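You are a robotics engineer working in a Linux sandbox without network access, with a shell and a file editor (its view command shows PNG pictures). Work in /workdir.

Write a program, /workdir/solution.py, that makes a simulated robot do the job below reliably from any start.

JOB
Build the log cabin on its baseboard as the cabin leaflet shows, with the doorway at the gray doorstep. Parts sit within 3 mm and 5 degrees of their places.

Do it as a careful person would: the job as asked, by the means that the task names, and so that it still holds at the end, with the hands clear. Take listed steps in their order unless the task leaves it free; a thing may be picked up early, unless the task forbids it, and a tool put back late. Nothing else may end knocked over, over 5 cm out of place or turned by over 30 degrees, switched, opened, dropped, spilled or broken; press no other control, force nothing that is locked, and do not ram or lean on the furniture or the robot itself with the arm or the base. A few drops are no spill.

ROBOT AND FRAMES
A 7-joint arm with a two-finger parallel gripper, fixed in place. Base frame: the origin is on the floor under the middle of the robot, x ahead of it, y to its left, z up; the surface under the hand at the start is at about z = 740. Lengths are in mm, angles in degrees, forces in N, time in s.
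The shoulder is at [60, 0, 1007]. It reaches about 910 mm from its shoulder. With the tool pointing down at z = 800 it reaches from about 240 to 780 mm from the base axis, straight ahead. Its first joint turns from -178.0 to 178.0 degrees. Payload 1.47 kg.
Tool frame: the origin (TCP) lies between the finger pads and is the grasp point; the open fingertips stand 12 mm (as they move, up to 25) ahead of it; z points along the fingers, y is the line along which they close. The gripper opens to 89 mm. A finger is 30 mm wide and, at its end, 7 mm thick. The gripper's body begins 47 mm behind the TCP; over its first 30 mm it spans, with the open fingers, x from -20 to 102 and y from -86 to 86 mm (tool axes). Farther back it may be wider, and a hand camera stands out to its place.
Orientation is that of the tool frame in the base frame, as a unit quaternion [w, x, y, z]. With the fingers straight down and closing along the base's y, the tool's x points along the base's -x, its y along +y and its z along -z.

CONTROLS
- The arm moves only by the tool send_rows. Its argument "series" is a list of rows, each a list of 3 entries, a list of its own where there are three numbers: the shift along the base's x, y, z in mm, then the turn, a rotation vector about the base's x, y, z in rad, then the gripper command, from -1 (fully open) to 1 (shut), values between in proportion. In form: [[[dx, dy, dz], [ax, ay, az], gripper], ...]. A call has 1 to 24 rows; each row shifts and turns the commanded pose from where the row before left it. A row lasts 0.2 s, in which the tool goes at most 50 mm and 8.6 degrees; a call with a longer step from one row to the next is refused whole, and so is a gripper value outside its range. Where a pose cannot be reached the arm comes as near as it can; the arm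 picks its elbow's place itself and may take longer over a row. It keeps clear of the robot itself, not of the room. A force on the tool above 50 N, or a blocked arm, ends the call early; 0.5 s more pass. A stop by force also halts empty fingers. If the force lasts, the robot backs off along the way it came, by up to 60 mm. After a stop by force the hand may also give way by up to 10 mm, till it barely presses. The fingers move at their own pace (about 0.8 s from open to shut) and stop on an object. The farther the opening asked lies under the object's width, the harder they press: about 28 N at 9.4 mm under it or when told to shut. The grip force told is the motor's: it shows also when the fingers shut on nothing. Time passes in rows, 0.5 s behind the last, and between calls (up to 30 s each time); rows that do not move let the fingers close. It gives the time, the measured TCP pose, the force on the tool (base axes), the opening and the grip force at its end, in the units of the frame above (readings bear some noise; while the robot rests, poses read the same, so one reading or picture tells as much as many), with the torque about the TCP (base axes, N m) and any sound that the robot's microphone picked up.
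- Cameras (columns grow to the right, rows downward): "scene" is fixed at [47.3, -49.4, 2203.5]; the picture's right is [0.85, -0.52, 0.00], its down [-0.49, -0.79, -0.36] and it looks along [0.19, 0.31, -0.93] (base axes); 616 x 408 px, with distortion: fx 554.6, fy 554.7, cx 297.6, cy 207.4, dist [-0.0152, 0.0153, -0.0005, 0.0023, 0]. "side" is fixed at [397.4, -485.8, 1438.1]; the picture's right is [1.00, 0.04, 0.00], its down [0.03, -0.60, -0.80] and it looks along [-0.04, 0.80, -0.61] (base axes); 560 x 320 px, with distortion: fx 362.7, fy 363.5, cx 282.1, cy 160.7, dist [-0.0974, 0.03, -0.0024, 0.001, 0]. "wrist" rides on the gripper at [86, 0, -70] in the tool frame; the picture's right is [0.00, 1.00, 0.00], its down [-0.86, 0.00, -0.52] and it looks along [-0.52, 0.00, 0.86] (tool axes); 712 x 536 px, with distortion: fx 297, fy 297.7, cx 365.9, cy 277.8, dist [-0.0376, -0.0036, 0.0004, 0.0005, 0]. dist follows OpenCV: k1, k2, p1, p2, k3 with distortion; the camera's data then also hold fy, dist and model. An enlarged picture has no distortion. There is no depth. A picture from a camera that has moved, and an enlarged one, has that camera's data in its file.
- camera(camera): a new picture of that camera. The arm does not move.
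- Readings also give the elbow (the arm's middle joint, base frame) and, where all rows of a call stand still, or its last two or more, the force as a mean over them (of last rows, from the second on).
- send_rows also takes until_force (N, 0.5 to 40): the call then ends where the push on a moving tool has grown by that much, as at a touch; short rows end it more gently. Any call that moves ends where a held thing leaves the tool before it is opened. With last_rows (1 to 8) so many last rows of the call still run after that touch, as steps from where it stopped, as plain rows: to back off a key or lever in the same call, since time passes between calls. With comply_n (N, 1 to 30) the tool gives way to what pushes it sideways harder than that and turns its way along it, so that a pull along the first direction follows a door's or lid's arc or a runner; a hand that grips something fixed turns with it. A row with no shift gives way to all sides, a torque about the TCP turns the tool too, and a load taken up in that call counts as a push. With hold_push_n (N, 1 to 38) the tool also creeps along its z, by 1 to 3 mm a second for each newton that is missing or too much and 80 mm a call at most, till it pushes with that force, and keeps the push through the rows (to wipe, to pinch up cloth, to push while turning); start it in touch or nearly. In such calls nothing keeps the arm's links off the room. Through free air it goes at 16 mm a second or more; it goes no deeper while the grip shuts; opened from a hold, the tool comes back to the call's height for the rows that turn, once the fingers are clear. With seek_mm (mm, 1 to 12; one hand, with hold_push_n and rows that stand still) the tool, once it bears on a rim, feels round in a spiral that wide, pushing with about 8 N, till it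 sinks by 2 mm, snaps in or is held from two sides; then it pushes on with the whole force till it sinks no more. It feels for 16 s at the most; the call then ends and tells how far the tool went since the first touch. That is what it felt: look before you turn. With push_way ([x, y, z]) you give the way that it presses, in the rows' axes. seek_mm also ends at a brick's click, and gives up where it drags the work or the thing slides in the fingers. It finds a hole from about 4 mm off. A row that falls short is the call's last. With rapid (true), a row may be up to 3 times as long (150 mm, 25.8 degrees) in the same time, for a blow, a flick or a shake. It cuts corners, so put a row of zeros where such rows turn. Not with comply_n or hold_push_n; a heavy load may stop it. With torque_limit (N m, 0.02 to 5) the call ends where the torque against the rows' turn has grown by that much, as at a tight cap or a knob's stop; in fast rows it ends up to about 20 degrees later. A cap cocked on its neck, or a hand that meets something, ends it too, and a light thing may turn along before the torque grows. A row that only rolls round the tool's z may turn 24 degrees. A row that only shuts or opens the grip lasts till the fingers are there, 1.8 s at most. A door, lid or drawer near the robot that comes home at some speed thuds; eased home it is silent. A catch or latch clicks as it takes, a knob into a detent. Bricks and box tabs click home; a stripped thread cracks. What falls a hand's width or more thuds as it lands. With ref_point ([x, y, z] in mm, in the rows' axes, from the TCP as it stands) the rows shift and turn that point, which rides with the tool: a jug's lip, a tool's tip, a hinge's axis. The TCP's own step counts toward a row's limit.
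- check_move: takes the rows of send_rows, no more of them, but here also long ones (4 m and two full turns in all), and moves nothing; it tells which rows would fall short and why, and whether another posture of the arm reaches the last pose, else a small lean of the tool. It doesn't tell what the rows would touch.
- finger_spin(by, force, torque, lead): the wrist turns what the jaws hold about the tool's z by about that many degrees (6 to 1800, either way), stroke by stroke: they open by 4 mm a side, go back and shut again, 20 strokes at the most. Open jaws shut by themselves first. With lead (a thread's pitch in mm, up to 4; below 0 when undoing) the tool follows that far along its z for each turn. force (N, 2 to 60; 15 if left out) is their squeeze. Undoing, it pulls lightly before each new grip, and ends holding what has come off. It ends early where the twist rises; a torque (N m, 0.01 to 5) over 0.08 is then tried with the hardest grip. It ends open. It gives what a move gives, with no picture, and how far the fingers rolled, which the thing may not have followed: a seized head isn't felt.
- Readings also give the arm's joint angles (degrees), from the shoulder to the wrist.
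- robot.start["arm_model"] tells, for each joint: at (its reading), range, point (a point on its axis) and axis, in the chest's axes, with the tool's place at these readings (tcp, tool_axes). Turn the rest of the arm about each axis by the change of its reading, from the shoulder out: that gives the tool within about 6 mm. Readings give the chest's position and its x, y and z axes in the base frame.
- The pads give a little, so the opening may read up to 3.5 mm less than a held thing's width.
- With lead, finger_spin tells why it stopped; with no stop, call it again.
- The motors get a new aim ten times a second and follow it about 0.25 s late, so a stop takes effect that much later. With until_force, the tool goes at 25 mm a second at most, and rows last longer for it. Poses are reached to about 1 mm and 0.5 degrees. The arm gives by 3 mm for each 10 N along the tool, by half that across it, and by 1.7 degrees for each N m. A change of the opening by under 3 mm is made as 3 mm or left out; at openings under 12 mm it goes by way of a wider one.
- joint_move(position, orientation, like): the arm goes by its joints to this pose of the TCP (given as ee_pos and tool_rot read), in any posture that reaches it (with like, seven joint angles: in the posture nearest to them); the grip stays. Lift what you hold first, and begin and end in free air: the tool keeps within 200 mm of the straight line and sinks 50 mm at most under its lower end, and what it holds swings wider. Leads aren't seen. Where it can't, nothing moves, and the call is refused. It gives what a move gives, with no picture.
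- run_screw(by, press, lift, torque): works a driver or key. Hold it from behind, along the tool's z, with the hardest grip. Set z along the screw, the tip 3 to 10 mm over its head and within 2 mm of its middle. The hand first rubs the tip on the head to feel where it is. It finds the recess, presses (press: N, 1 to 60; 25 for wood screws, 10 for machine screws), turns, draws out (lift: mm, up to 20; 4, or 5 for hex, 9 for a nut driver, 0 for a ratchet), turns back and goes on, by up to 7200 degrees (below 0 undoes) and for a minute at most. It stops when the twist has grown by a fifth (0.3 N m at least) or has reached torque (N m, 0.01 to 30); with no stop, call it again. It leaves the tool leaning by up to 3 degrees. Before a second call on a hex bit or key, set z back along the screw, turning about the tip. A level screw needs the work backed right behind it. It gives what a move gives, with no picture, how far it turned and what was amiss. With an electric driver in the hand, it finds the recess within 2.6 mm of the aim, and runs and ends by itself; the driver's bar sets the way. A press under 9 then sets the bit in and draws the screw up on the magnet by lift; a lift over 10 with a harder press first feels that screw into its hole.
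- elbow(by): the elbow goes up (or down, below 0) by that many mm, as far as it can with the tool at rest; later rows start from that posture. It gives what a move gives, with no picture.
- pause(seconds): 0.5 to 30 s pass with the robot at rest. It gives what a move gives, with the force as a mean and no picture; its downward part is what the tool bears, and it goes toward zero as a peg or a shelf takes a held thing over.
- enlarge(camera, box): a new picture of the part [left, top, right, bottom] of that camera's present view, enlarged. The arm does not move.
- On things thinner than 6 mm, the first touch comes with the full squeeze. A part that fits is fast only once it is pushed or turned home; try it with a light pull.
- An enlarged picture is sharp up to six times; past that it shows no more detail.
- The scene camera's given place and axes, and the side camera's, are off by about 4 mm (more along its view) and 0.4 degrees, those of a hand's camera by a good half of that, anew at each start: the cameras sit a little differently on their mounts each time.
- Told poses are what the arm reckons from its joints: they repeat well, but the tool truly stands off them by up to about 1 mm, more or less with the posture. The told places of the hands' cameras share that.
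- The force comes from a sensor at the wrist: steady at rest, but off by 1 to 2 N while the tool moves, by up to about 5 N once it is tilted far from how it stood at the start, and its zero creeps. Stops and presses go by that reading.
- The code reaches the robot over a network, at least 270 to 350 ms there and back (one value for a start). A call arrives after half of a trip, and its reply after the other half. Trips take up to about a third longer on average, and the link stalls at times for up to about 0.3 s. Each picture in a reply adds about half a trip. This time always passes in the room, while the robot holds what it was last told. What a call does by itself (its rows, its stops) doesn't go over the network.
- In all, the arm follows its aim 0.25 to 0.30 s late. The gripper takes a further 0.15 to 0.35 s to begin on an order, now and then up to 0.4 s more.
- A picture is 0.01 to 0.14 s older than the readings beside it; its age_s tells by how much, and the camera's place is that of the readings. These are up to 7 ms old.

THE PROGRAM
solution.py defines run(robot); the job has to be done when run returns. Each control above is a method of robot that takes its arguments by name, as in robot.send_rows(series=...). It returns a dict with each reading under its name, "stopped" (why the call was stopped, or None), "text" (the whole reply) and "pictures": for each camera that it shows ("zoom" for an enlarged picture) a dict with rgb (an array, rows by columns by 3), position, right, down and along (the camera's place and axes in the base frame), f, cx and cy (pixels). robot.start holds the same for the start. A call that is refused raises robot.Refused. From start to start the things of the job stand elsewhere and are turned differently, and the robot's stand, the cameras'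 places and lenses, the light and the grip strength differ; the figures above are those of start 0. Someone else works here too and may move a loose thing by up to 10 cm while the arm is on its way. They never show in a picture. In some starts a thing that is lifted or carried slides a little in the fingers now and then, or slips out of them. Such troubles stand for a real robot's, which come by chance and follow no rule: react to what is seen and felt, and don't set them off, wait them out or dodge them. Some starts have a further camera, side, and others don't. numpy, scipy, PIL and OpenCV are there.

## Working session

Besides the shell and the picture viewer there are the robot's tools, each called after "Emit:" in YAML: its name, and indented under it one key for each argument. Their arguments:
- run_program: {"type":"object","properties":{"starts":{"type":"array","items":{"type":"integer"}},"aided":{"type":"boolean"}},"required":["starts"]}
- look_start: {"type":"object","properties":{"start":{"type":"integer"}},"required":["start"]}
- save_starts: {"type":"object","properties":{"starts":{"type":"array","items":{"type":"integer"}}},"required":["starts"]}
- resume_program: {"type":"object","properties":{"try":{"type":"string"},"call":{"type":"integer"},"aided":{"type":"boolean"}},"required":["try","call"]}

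Start 0 reads:
clock: 0.0
ee_pos: [386.3, 247.9, 1060.6]
tool_rot: [0.0, 0.0, 1.0, 0.0]
contact_force: [0.0, 0.0, 0.0]
ft_torque: [0.0, 0.0, 0.0]
opening: 88.8
grip_force: 0.1
joint angles: [44.8, -13.6, -6.6, 115.7, -1.6, 77.8, -141.3]
elbow: [50.9, -17.1, 1304.1]
chest position: [-0.2, -0.0, 1006.9]
chest axes: [[1.0, 0.0, 0.0], [0.0, 1.0, 0.0], [0.0, 0.0, 1.0]]
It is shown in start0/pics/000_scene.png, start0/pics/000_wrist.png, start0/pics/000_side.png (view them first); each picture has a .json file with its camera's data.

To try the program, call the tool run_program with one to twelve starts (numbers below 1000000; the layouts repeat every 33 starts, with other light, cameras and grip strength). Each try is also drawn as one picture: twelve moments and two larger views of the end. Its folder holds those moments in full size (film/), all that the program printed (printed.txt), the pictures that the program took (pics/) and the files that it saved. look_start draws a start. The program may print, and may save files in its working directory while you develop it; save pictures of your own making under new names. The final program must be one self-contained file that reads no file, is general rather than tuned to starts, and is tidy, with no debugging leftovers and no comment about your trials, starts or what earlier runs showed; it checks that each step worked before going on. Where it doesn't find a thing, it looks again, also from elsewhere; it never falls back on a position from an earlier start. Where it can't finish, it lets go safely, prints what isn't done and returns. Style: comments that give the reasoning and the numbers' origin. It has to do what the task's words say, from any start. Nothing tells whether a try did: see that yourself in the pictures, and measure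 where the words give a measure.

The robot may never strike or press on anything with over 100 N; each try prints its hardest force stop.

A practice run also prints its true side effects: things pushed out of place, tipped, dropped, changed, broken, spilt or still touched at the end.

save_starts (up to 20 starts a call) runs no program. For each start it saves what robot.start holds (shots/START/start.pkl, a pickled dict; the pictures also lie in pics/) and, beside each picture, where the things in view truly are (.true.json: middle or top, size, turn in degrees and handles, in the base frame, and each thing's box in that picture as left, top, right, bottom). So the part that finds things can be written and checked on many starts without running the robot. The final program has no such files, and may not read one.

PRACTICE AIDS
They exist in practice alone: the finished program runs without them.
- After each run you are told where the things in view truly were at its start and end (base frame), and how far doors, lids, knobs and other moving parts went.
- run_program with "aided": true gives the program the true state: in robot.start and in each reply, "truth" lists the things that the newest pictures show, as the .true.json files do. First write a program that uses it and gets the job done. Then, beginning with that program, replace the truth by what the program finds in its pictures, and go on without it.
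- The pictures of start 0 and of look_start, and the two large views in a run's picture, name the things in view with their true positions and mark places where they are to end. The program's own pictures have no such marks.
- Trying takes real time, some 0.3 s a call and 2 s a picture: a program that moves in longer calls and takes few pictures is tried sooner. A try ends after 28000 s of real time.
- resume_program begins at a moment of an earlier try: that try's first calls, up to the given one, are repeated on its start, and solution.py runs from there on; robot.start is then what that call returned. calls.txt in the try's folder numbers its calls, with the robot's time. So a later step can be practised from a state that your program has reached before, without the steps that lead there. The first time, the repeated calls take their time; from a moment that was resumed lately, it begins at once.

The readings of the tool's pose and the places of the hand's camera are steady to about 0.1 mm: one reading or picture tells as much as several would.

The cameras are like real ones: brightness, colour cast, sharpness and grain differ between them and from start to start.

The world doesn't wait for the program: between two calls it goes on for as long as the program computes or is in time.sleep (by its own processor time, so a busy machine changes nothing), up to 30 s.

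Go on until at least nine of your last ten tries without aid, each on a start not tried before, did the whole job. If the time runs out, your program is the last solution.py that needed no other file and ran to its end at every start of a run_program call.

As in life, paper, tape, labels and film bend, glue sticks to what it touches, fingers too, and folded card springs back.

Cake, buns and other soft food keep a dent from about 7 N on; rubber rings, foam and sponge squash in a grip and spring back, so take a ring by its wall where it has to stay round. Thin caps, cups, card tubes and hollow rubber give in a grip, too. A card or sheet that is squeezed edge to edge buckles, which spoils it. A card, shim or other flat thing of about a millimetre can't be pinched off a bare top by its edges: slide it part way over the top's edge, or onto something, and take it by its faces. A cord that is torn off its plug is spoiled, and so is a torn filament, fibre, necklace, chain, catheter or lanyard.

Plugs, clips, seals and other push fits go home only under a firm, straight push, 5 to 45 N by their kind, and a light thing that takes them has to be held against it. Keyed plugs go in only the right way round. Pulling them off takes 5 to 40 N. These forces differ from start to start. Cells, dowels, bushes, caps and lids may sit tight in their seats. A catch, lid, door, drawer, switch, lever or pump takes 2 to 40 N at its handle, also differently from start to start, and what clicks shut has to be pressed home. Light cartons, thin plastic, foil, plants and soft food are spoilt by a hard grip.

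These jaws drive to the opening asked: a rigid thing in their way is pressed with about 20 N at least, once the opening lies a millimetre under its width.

```bash
cd /workdir; ls -laR . | head -100; nproc; free -g; python3 -c "import numpy, scipy, cv2, PIL; print(numpy.__version__, scipy.__version__, cv2.__version__, PIL.__version__)"; python3 --version
```

```text
.:
total 16
drwxr-xr-x  4 agent agent 4096 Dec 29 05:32 .
drwxr-xr-x 22 root  root  4096 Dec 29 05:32 ..
drwxr-xr-x  2 agent agent 4096 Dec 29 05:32 pics
drwxr-xr-x  3 agent agent 4096 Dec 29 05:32 start0

./pics:
total 8
drwxr-xr-x 2 agent agent 4096 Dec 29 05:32 .
drwxr-xr-x 4 agent agent 4096 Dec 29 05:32 ..

./start0:
total 12
drwxr-xr-x 3 agent agent 4096 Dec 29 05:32 .
drwxr-xr-x 4 agent agent 4096 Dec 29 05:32 ..
drwxr-xr-x 2 agent agent 4096 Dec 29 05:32 pics

./start0/pics:
total 1096
drwxr-xr-x 2 agent agent   4096 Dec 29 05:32 .
drwxr-xr-x 3 agent agent   4096 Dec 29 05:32 ..
-rw-r--r-- 1 agent agent    274 Jan  1  1970 000_scene.json
-rw-r--r-- 1 agent agent 359142 Jan  1  1970 000_scene.png
-rw-r--r-- 1 agent agent    269 Jan  1  1970 000_side.json
-rw-r--r-- 1 agent agent 281774 Jan  1  1970 000_side.png
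-rw-r--r-- 1 agent agent    273 Jan  1  1970 000_wrist.json
-rw-r--r-- 1 agent agent 456270 Jan  1  1970 000_wrist.png
2
               total        used        free      shared  buff/cache   available
Mem:               3           0           3           0           0           3
Swap:              0           0           0
2.3.5 1.16.1 4.12.0 12.3.0
Python 3.13.15
```

View /workdir/start0/pics/000_scene.png

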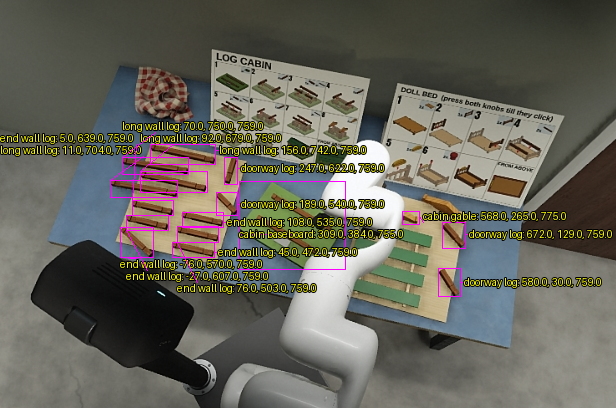

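View /workdir/start0/pics/000_wrist.png

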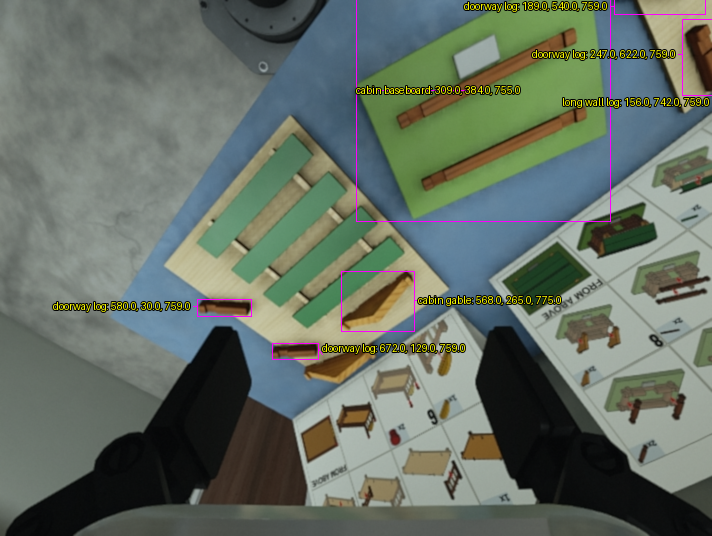

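View /workdir/start0/pics/000_side.png

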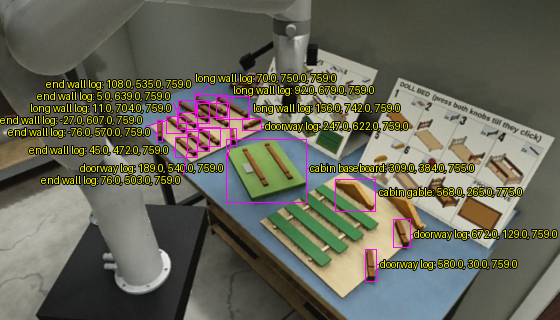

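Emit:
save_starts:
  starts: [0,1,2,3,4,5,6,7,8,9,10,11,12,13,14,15,16,17,18,19]

```text
shots/0: start.pkl, pics/000_scene.true.json, pics/000_wrist.true.json, pics/000_side.true.json
shots/1: start.pkl, pics/000_scene.true.json, pics/000_wrist.true.json, pics/000_side.true.json
shots/2: start.pkl, pics/000_scene.true.json, pics/000_wrist.true.json, pics/000_side.true.json
shots/3: start.pkl, pics/000_scene.true.json, pics/000_wrist.true.json, pics/000_side.true.json
shots/4: start.pkl, pics/000_scene.true.json, pics/000_wrist.true.json, pics/000_side.true.json
shots/5: start.pkl, pics/000_scene.true.json, pics/000_wrist.true.json, pics/000_side.true.json
shots/6: start.pkl, pics/000_scene.true.json, pics/000_wrist.true.json, pics/000_side.true.json
shots/7: start.pkl, pics/000_scene.true.json, pics/000_wrist.true.json, pics/000_side.true.json
shots/8: start.pkl, pics/000_scene.true.json, pics/000_wrist.true.json, pics/000_side.true.json
shots/9: start.pkl, pics/000_scene.true.json, pics/000_wrist.true.json, pics/000_side.true.json
shots/10: start.pkl, pics/000_scene.true.json, pics/000_wrist.true.json, pics/000_side.true.json
shots/11: start.pkl, pics/000_scene.true.json, pics/000_wrist.true.json, pics/000_side.true.json
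shots/12: start.pkl, pics/000_scene.true.json, pics/000_wrist.true.json, pics/000_side.true.json
shots/13: start.pkl, pics/000_scene.true.json, pics/000_wrist.true.json, pics/000_side.true.json
shots/14: start.pkl, pics/000_scene.true.json, pics/000_wrist.true.json, pics/000_side.true.json
shots/15: start.pkl, pics/000_scene.true.json, pics/000_wrist.true.json, pics/000_side.true.json
shots/16: start.pkl, pics/000_scene.true.json, pics/000_wrist.true.json, pics/000_side.true.json
shots/17: start.pkl, pics/000_scene.true.json, pics/000_wrist.true.json, pics/000_side.true.json
shots/18: start.pkl, pics/000_scene.true.json, pics/000_wrist.true.json, pics/000_side.true.json
shots/19: start.pkl, pics/000_scene.true.json, pics/000_wrist.true.json, pics/000_side.true.json
```

```bash
cd /workdir; cat start0/pics/*.json; ls -R shots | head -40
```

```text
{"position": [47.3, -49.4, 2203.5], "right": [0.8528, -0.5223, 0.0], "down": [-0.4865, -0.7944, -0.3636], "along": [0.1899, 0.3101, -0.9315], "f": 554.6, "cx": 297.6, "cy": 207.4, "fy": 554.7, "dist": [-0.0152, 0.0153, -0.0005, 0.0023, 0], "model": "radial", "age_s": 0.074}{"position": [397.4, -485.8, 1438.1], "right": [0.999, 0.045, 0.0], "down": [0.0272, -0.6049, -0.7958], "along": [-0.0358, 0.795, -0.6055], "f": 362.7, "cx": 282.1, "cy": 160.7, "fy": 363.5, "dist": [-0.0974, 0.03, -0.0024, 0.001, 0], "model": "radial", "age_s": 0.067}{"position": [299.5, 248.3, 1131.4], "right": [0.0014, 1.0, -0.001], "down": [0.8547, -0.0007, 0.5192], "along": [0.5192, -0.0016, -0.8547], "f": 297.0, "cx": 365.9, "cy": 277.8, "fy": 297.7, "dist": [-0.0376, -0.0036, 0.0004, 0.0005, 0], "model": "radial", "age_s": 0.068}shots:
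0
1
10
11
12
13
14
15
16
17
18
19
2
3
4
5
6
7
8
9

shots/0:
pics
start.pkl

shots/0/pics:
000_scene.json
000_scene.png
000_scene.true.json
000_side.json
000_side.png
000_side.true.json
000_wrist.json
000_wrist.png
000_wrist.true.json

shots/1:
pics
start.pkl
```

Emit:
save_starts:
  starts: [20,21,22,23,24,25,26,27,28,29,30,31,32]

```text
shots/20: start.pkl, pics/000_scene.true.json, pics/000_wrist.true.json, pics/000_side.true.json
shots/21: start.pkl, pics/000_scene.true.json, pics/000_wrist.true.json, pics/000_side.true.json
shots/22: start.pkl, pics/000_scene.true.json, pics/000_wrist.true.json, pics/000_side.true.json
shots/23: start.pkl, pics/000_scene.true.json, pics/000_wrist.true.json, pics/000_side.true.json
shots/24: start.pkl, pics/000_scene.true.json, pics/000_wrist.true.json, pics/000_side.true.json
shots/25: start.pkl, pics/000_scene.true.json, pics/000_wrist.true.json, pics/000_side.true.json
shots/26: start.pkl, pics/000_scene.true.json, pics/000_wrist.true.json, pics/000_side.true.json
shots/27: start.pkl, pics/000_scene.true.json, pics/000_wrist.true.json, pics/000_side.true.json
shots/28: start.pkl, pics/000_scene.true.json, pics/000_wrist.true.json, pics/000_side.true.json
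shots/29: start.pkl, pics/000_scene.true.json, pics/000_wrist.true.json, pics/000_side.true.json
shots/30: start.pkl, pics/000_scene.true.json, pics/000_wrist.true.json, pics/000_side.true.json
shots/31: start.pkl, pics/000_scene.true.json, pics/000_wrist.true.json, pics/000_side.true.json
shots/32: start.pkl, pics/000_scene.true.json, pics/000_wrist.true.json, pics/000_side.true.json
```

```bash
cd /workdir; cat shots/0/pics/000_scene.true.json; echo; python3 -c "
import pickle
d=pickle.load(open('shots/0/start.pkl','rb'))
for k,v in d.items():
    if k=='pictures':
        for c,p in v.items():
            print(c,{a:(b if a!='rgb' else b.shape) for a,b in p.items()})
    else: print(k,repr(v))
"
```

```text
{"time_s": 0.0, "things": [{"name": "cabin baseboard", "centre": [309.0, 384.0, 755.0], "size": [244.0, 168.0, 31.0], "yaw": -64.0, "tilt": 0, "foot_top_z": [740.0, 771.0], "box": [239, 181, 345, 269]}, {"name": "end wall log", "centre": [-76.0, 570.0, 759.0], "size": [114.0, 14.0, 20.0], "yaw": -72.0, "tilt": 0, "foot_top_z": [749.0, 768.0], "box": [120, 227, 153, 257]}, {"name": "end wall log", "centre": [45.0, 472.0, 759.0], "size": [114.0, 14.0, 20.0], "yaw": -45.0, "tilt": 0, "foot_top_z": [749.0, 768.0], "box": [172, 242, 214, 257]}, {"name": "doorway log", "centre": [189.0, 540.0, 759.0], "size": [75.0, 14.0, 20.0], "yaw": 102.0, "tilt": 0, "foot_top_z": [749.0, 768.0], "box": [216, 192, 237, 215]}, {"name": "doorway log", "centre": [247.0, 622.0, 759.0], "size": [75.0, 14.0, 20.0], "yaw": 45.0, "tilt": 0, "foot_top_z": [749.0, 768.0], "box": [224, 157, 237, 184]}, {"name": "long wall log", "centre": [11.0, 704.0, 759.0], "size": [190.0, 14.0, 20.0], "yaw": -42.0, "tilt": 0, "foot_top_z": [749.0, 768.0], "box": [110, 180, 177, 197]}, {"name": "end wall log",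 "centre": [-27.0, 607.0, 759.0], "size": [114.0, 14.0, 20.0], "yaw": -45.0, "tilt": 0, "foot_top_z": [749.0, 768.0], "box": [126, 215, 168, 230]}, {"name": "end wall log", "centre": [76.0, 503.0, 759.0], "size": [114.0, 14.0, 20.0], "yaw": -45.0, "tilt": 0, "foot_top_z": [749.0, 768.0], "box": [177, 226, 218, 242]}, {"name": "doorway log", "centre": [580.0, 30.0, 759.0], "size": [75.0, 14.0, 20.0], "yaw": 86.0, "tilt": 0, "foot_top_z": [749.0, 768.0], "box": [438, 268, 460, 296]}, {"name": "doorway log", "centre": [672.0, 129.0, 759.0], "size": [75.0, 14.0, 20.0], "yaw": 95.0, "tilt": 0, "foot_top_z": [749.0, 768.0], "box": [442, 222, 465, 248]}, {"name": "long wall log", "centre": [92.0, 679.0, 759.0], "size": [190.0, 14.0, 20.0], "yaw": -45.0, "tilt": 0, "foot_top_z": [749.0, 768.0], "box": [140, 171, 207, 192]}, {"name": "end wall log", "centre": [5.0, 639.0, 759.0], "size": [114.0, 14.0, 20.0], "yaw": -45.0, "tilt": 0, "foot_top_z": [749.0, 768.0], "box": [132, 200, 173, 215]}, {"name": "end wall log", "centre": [108.0, 535.0, 759.0], "size": [114.0, 14.0, 20.0], "yaw": -45.0, "tilt": 0, "foot_top_z": [749.0, 768.0], "box": [182, 212, 223, 227]}, {"name": "long wall log", "centre": [70.0, 750.0, 759.0], "size": [190.0, 14.0, 20.0], "yaw": -42.0, "tilt": 0, "foot_top_z": [749.0, 768.0], "box": [122, 157, 188, 174]}, {"name": "long wall log", "centre": [156.0, 742.0, 759.0], "size": [190.0, 14.0, 20.0], "yaw": -45.0, "tilt": 0, "foot_top_z": [749.0, 768.0], "box": [150, 144, 215, 164]}, {"name": "cabin gable", "centre": [568.0, 265.0, 775.0], "size": [134.0, 15.0, 52.0], "yaw": -48.0, "tilt": 0, "foot_top_z": [749.0, 801.0], "box": [402, 211, 419, 224]}]}
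stopped None
text 'clock: 0.0\nee_pos: [386.3, 247.9, 1060.6]\ntool_rot: [0.0, 0.0, 1.0, 0.0]\ncontact_force: [0.0, 0.0, 0.0]\nft_torque: [0.0, 0.0, 0.0]\nopening: 88.8\ngrip_force: 0.1\njoint angles: [44.8, -13.6, -6.6, 115.7, -1.6, 77.8, -141.3]\nelbow: [50.9, -17.1, 1304.1]\nchest position: [-0.2, -0.0, 1006.9]\nchest axes: [[1.0, 0.0, 0.0], [0.0, 1.0, 0.0], [0.0, 0.0, 1.0]]'
clock 0.0
ee_pos [386.3, 247.9, 1060.6]
tool_rot [0.0, 0.0, 1.0, 0.0]
contact_force [0.0, 0.0, 0.0]
ft_torque [0.0, 0.0, 0.0]
opening 88.8
grip_force 0.1
joint angles [44.8, -13.6, -6.6, 115.7, -1.6, 77.8, -141.3]
elbow [50.9, -17.1, 1304.1]
chest position [-0.2, -0.0, 1006.9]
chest axes [[1.0, 0.0, 0.0], [0.0, 1.0, 0.0], [0.0, 0.0, 1.0]]
scene {'position': array([  47.3,  -49.4, 2203.5]), 'right': array([ 0.8528, -0.5223,  0.    ]), 'down': array([-0.4865, -0.7944, -0.3636]), 'along': array([ 0.1899,  0.3101, -0.9315]), 'f': 554.6, 'cx': 297.6, 'cy': 207.4, 'fy': 554.7, 'dist': array([-0.0152,  0.0153, -0.0005,  0.0023,  0.    ]), 'model': 'radial', 'age_s': 0.074, 'rgb': (408, 616, 3)}
wrist {'position': array([ 299.5,  248.3, 1131.4]), 'right': array([ 0.0014,  1.    , -0.001 ]), 'down': array([ 8.547e-01, -7.000e-04,  5.192e-01]), 'along': array([ 0.5192, -0.0016, -0.8547]), 'f': 297.0, 'cx': 365.9, 'cy': 277.8, 'fy': 297.7, 'dist': array([-0.0376, -0.0036,  0.0004,  0.0005,  0.    ]), 'model': 'radial', 'age_s': 0.068, 'rgb': (536, 712, 3)}
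side {'position': array([ 397.4, -485.8, 1438.1]), 'right': array([0.999, 0.045, 0.   ]), 'down': array([ 0.0272, -0.6049, -0.7958]), 'along': array([-0.0358,  0.795 , -0.6055]), 'f': 362.7, 'cx': 282.1, 'cy': 160.7, 'fy': 363.5, 'dist': array([-0.0974,  0.03  , -0.0024,  0.001 ,  0.    ]), 'model': 'radial', 'age_s': 0.067, 'rgb': (320, 560, 3)}
arm_model {'at': [44.76, -13.62, -6.63, 115.75, -1.57, 77.79, -141.32], 'range': [[-175.0, 175.0], [-116.0, 118.0], [-175.0, 175.0], [-3.0, 181.0], [-175.0, 175.0], [-95.0, 178.0], [-175.0, 175.0]], 'point': [[60.0, 0.0, 0.0], [60.0, 0.0, 0.0], [11.0, -48.6, 284.8], [51.3, -17.2, 297.0], [326.8, 200.4, 300.3], [326.8, 200.4, 300.3], [386.1, 247.9, 203.3]], 'axis': [[0.0, 0.0, 1.0], [-0.7042, 0.71, 0.0], [-0.1672, -0.1658, 0.9719], [-0.6198, 0.7843, 0.0272], [0.7633, 0.6105, -0.2115], [-0.6246, 0.781, 0.0004], [-0.0003, 0.0003, -1.0]], 'slides': [False, False, False, False, False, False, False], 'tcp': [386.1, 248.0, 53.5], 'tool_axes': [[-1.0, 0.0005, 0.0003], [0.0005, 1.0, 0.0003], [-0.0003, 0.0003, -1.0]]}
```

```bash
cd /workdir; mkdir -p tmp; cat > tmp/mont.py <<'E'
import sys, numpy as np
from PIL import Image, ImageDraw
def mont(files, out, cols, scale=1.0, labels=None):
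    ims=[Image.open(f).convert('RGB') if isinstance(f,str) else Image.fromarray(f) for f in files]
    ims=[i.resize((int(i.width*scale),int(i.height*scale)),Image.LANCZOS) for i in ims]
    w=max(i.width for i in ims);h=max(i.height for i in ims)
    rows=(len(ims)+cols-1)//cols
    M=Image.new('RGB',(w*cols,h*rows))
    for k,i in enumerate(ims):
        M.paste(i,((k%cols)*w,(k//cols)*h))
        ImageDraw.Draw(M).text(((k%cols)*w+3,(k//cols)*h+3),str(labels[k]) if labels else str(k),fill=(255,255,0))
    M.save(out)
if __name__=='__main__':
    mont(sys.argv[4:],sys.argv[1],int(sys.argv[2]),float(sys.argv[3]),[f[-24:] for f in sys.argv[4:]])
E
python3 - <<'E'
import sys; sys.path.insert(0,'tmp')
from mont import mont
import pickle
for a in range(0,33,9):
    r=list(range(a,min(a+9,33)))
    mont([f'shots/{i}/pics/000_scene.png' for i in r],f'tmp/sc{a}.png',3,1.0,r)
for i in range(33):
    d=pickle.load(open(f'shots/{i}/start.pkl','rb'))
    print(i,d['ee_pos'],d['tool_rot'],d['chest position'],d['joint angles'],{c:(p['rgb'].shape[:2],p['f']) for c,p in d['pictures'].items()})
E
```

```text
0 [386.3, 247.9, 1060.6] [0.0, 0.0, 1.0, 0.0] [-0.2, -0.0, 1006.9] [44.8, -13.6, -6.6, 115.7, -1.6, 77.8, -141.3] {'scene': ((408, 616), 554.6), 'wrist': ((536, 712), 297.0), 'side': ((320, 560), 362.7)}
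1 [103.9, 479.2, 999.9] [0.0, 0.0, 1.0, 0.001] [0.0, 0.1, 1006.9] [83.5, 1.0, 1.3, 110.3, 0.0, 68.6, -95.2] {'scene': ((408, 616), 401.2), 'wrist': ((536, 712), 297.0), 'side': ((320, 560), 335.2)}
2 [432.8, -164.7, 1013.7] [0.0, 0.0, 1.0, 0.0] [-0.1, 0.1, 1006.9] [-37.2, -13.8, 12.1, 123.3, 3.0, 70.1, 153.5] {'scene': ((408, 616), 435.4), 'wrist': ((536, 712), 297.0), 'side': ((320, 560), 391.1)}
3 [121.2, 400.4, 991.1] [0.002, 0.0, 1.0, 0.001] [-0.1, 0.1, 1006.9] [80.5, -13.2, 0.8, 126.9, 0.0, 66.2, -98.7] {'scene': ((408, 616), 431.4), 'wrist': ((536, 712), 297.0), 'side': ((320, 560), 391.1)}
4 [408.8, 89.2, 1041.8] [0.001, 0.0, 1.0, 0.0] [-0.1, -0.1, 1007.1] [86.0, -45.2, -50.9, 125.0, -33.5, 87.7, -133.5] {'scene': ((408, 616), 379.8), 'wrist': ((536, 712), 297.0), 'side': ((320, 560), 391.1)}
5 [334.0, 351.4, 1056.3] [0.0, 0.0, 1.0, 0.0] [0.0, -0.1, 1007.0] [51.2, -6.6, 0.8, 109.5, 0.1, 77.1, -128.0] {'scene': ((408, 616), 443.3), 'wrist': ((536, 712), 297.0), 'side': ((320, 560), 360.1)}
6 [300.1, 414.5, 985.4] [-0.001, 0.0, 1.0, -0.001] [0.1, 0.2, 1007.1] [56.3, 1.2, 3.7, 112.5, -0.1, 66.4, -120.1] {'scene': ((408, 616), 554.6), 'wrist': ((536, 712), 297.0), 'side': ((320, 560), 347.0)}
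7 [420.6, -329.4, 1066.0] [0.0, -0.002, 1.0, 0.0] [-0.0, 0.0, 1007.1] [-70.5, 2.0, 28.6, 98.6, -0.9, 79.6, 138.1] {'scene': ((408, 616), 354.4), 'wrist': ((536, 712), 297.0), 'side': ((320, 560), 308.4)}
8 [128.8, 404.7, 1059.9] [0.0, 0.0, 1.0, 0.0] [0.1, -0.0, 1007.2] [78.1, -13.4, 2.0, 115.7, 0.5, 77.7, -100.1] {'scene': ((408, 616), 408.3), 'wrist': ((536, 712), 297.0), 'side': ((320, 560), 286.1)}
9 [390.6, -25.1, 1066.2] [-0.001, 0.0, 1.0, 0.0] [-0.2, -0.1, 1007.1] [51.6, -40.7, -39.1, 126.1, -24.3, 87.9, -159.0] {'scene': ((408, 616), 494.1), 'wrist': ((536, 712), 297.0), 'side': ((320, 560), 245.3)}
10 [433.3, 71.1, 1064.8] [0.0, -0.001, 1.0, 0.0] [0.1, -0.0, 1006.9] [85.4, -40.9, -53.1, 118.2, -31.6, 89.4, -139.5] {'scene': ((408, 616), 554.6), 'wrist': ((536, 712), 297.0), 'side': ((320, 560), 287.9)}
11 [460.5, -48.6, 1076.1] [0.0, -0.001, 1.0, 0.0] [0.0, 0.0, 1007.0] [-94.3, -45.5, 58.9, 111.3, 37.8, 95.1, 138.8] {'scene': ((408, 616), 542.7), 'wrist': ((536, 712), 297.0), 'side': ((320, 560), 300.5)}
12 [461.7, 268.4, 991.6] [0.0, 0.001, 1.0, 0.0] [0.1, -0.0, 1007.1] [24.4, 1.7, 9.5, 110.9, -0.4, 67.4, -145.9] {'scene': ((408, 616), 553.1), 'wrist': ((536, 712), 297.0), 'side': ((320, 560), 391.1)}
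13 [453.1, 6.0, 985.5] [0.0, 0.001, 1.0, 0.0] [-0.0, 0.1, 1006.9] [80.2, -43.8, -62.8, 127.0, -38.8, 79.5, -145.9] {'scene': ((408, 616), 460.4), 'wrist': ((536, 712), 297.0), 'side': ((320, 560), 351.2)}
14 [459.7, 54.7, 1033.4] [0.0, 0.001, 1.0, 0.0] [-0.2, 0.1, 1007.0] [90.7, -43.4, -61.1, 118.5, -37.1, 86.9, -139.5] {'scene': ((408, 616), 554.6), 'wrist': ((536, 712), 297.0), 'side': ((320, 560), 387.4)}
15 [458.7, 61.6, 991.7] [0.0, 0.001, 1.0, 0.0] [0.1, -0.1, 1007.0] [90.9, -43.5, -64.5, 124.3, -39.0, 80.6, -138.1] {'scene': ((408, 616), 554.6), 'wrist': ((536, 712), 297.0), 'side': ((320, 560), 294.9)}
16 [48.1, 518.0, 1003.7] [0.0, 0.0, 1.0, 0.0] [0.1, 0.0, 1006.9] [90.9, 8.1, 0.4, 101.1, -0.1, 70.8, -88.7] {'scene': ((408, 616), 537.9), 'wrist': ((536, 712), 297.0), 'side': ((320, 560), 391.1)}
17 [274.1, 416.9, 1062.6] [0.0, 0.001, 1.0, 0.0] [-0.2, 0.1, 1006.9] [61.9, -2.1, 0.9, 103.6, 0.0, 78.5, -117.1] {'scene': ((408, 616), 528.2), 'wrist': ((536, 712), 297.0), 'side': ((320, 560), 315.2)}
18 [345.7, 139.3, 995.3] [0.0, -0.001, 1.0, 0.0] [0.0, 0.1, 1007.1] [57.1, -35.0, -25.5, 140.4, -15.0, 72.4, -139.7] {'scene': ((408, 616), 518.9), 'wrist': ((536, 712), 297.0), 'side': ((320, 560), 248.7)}
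19 [414.5, 336.5, 1056.8] [0.0, 0.0, 1.0, 0.0] [0.0, -0.2, 1006.9] [41.7, 1.8, 1.8, 100.0, 0.0, 78.2, -136.5] {'scene': ((408, 616), 473.7), 'wrist': ((536, 712), 297.0), 'side': ((320, 560), 337.1)}
20 [146.4, 489.0, 1025.2] [0.0, 0.0, 1.0, 0.0] [0.0, -0.0, 1007.0] [79.5, 3.5, 0.5, 103.2, -0.1, 73.3, -100.0] {'scene': ((408, 616), 554.6), 'wrist': ((536, 712), 297.0), 'side': ((320, 560), 380.0)}
21 [344.1, 112.3, 1058.0] [0.0, -0.001, 1.0, -0.001] [-0.0, 0.1, 1006.8] [68.1, -42.7, -32.1, 131.6, -21.2, 86.7, -135.4] {'scene': ((408, 616), 517.8), 'wrist': ((536, 712), 297.0), 'side': ((320, 560), 322.6)}
22 [454.4, -89.6, 1031.4] [0.0, 0.0, 1.0, 0.0] [0.0, 0.1, 1007.0] [-98.9, -47.2, 61.8, 118.2, 40.3, 89.0, 132.0] {'scene': ((408, 616), 453.7), 'wrist': ((536, 712), 297.0), 'side': ((320, 560), 391.1)}
23 [447.0, -121.1, 1016.1] [-0.001, -0.001, 1.0, 0.002] [-0.0, -0.1, 1006.9] [-102.8, -46.3, 63.2, 120.2, 40.3, 86.4, 127.8] {'scene': ((408, 616), 522.5), 'wrist': ((536, 712), 297.0), 'side': ((320, 560), 331.2)}
24 [407.7, 101.9, 1032.5] [0.0, -0.001, 1.0, 0.0] [0.1, -0.0, 1006.8] [69.8, -32.8, -42.2, 127.4, -21.8, 78.9, -143.2] {'scene': ((408, 616), 394.3), 'wrist': ((536, 712), 297.0), 'side': ((320, 560), 391.1)}
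25 [194.2, 487.7, 985.3] [0.0, 0.001, 1.0, 0.0] [-0.2, -0.1, 1006.9] [73.9, 6.2, 0.7, 106.5, -0.1, 67.3, -105.2] {'scene': ((408, 616), 357.5), 'wrist': ((536, 712), 297.0), 'side': ((320, 560), 310.0)}
26 [477.1, -239.9, 996.9] [-0.001, 0.0, 1.0, -0.002] [0.0, -0.0, 1007.1] [-23.1, 1.1, -6.8, 110.6, -0.1, 68.2, 150.2] {'scene': ((408, 616), 433.0), 'wrist': ((536, 712), 297.0), 'side': ((320, 560), 272.5)}
27 [418.7, 197.7, 1019.4] [0.0, 0.0, 1.0, 0.0] [-0.1, -0.1, 1007.1] [101.6, -31.1, -59.6, 120.7, -27.1, 77.7, -127.8] {'scene': ((408, 616), 414.8), 'wrist': ((536, 712), 297.0), 'side': ((320, 560), 391.1)}
28 [384.1, 258.4, 1076.5] [0.0, 0.0, 1.0, 0.0] [0.1, 0.1, 1006.9] [42.1, -12.5, -3.1, 112.2, -0.7, 80.3, -140.8] {'scene': ((408, 616), 424.6), 'wrist': ((536, 712), 297.0), 'side': ((320, 560), 255.4)}
29 [473.4, 82.2, 987.4] [0.0, 0.0, 1.0, 0.0] [-0.1, 0.3, 1007.0] [92.4, -34.6, -67.7, 122.3, -33.0, 75.0, -141.6] {'scene': ((408, 616), 529.2), 'wrist': ((536, 712), 297.0), 'side': ((320, 560), 284.3)}
30 [174.2, 392.0, 1078.5] [0.0, 0.0, 1.0, 0.0] [0.0, -0.1, 1007.1] [73.0, -13.7, 0.7, 113.0, 0.1, 80.7, -106.3] {'scene': ((408, 616), 554.6), 'wrist': ((536, 712), 297.0), 'side': ((320, 560), 280.9)}
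31 [375.6, 131.5, 1094.6] [0.001, 0.0, 1.0, 0.001] [0.2, 0.0, 1007.0] [69.7, -33.6, -33.6, 120.4, -17.8, 88.6, -138.8] {'scene': ((408, 616), 513.1), 'wrist': ((536, 712), 297.0), 'side': ((320, 560), 292.6)}
32 [174.1, 311.9, 1061.7] [0.002, -0.002, 1.0, -0.001] [-0.1, 0.1, 1007.2] [67.9, -28.7, 1.7, 128.3, 0.6, 80.4, -111.0] {'scene': ((408, 616), 437.1), 'wrist': ((536, 712), 297.0), 'side': ((320, 560), 312.1)}
```

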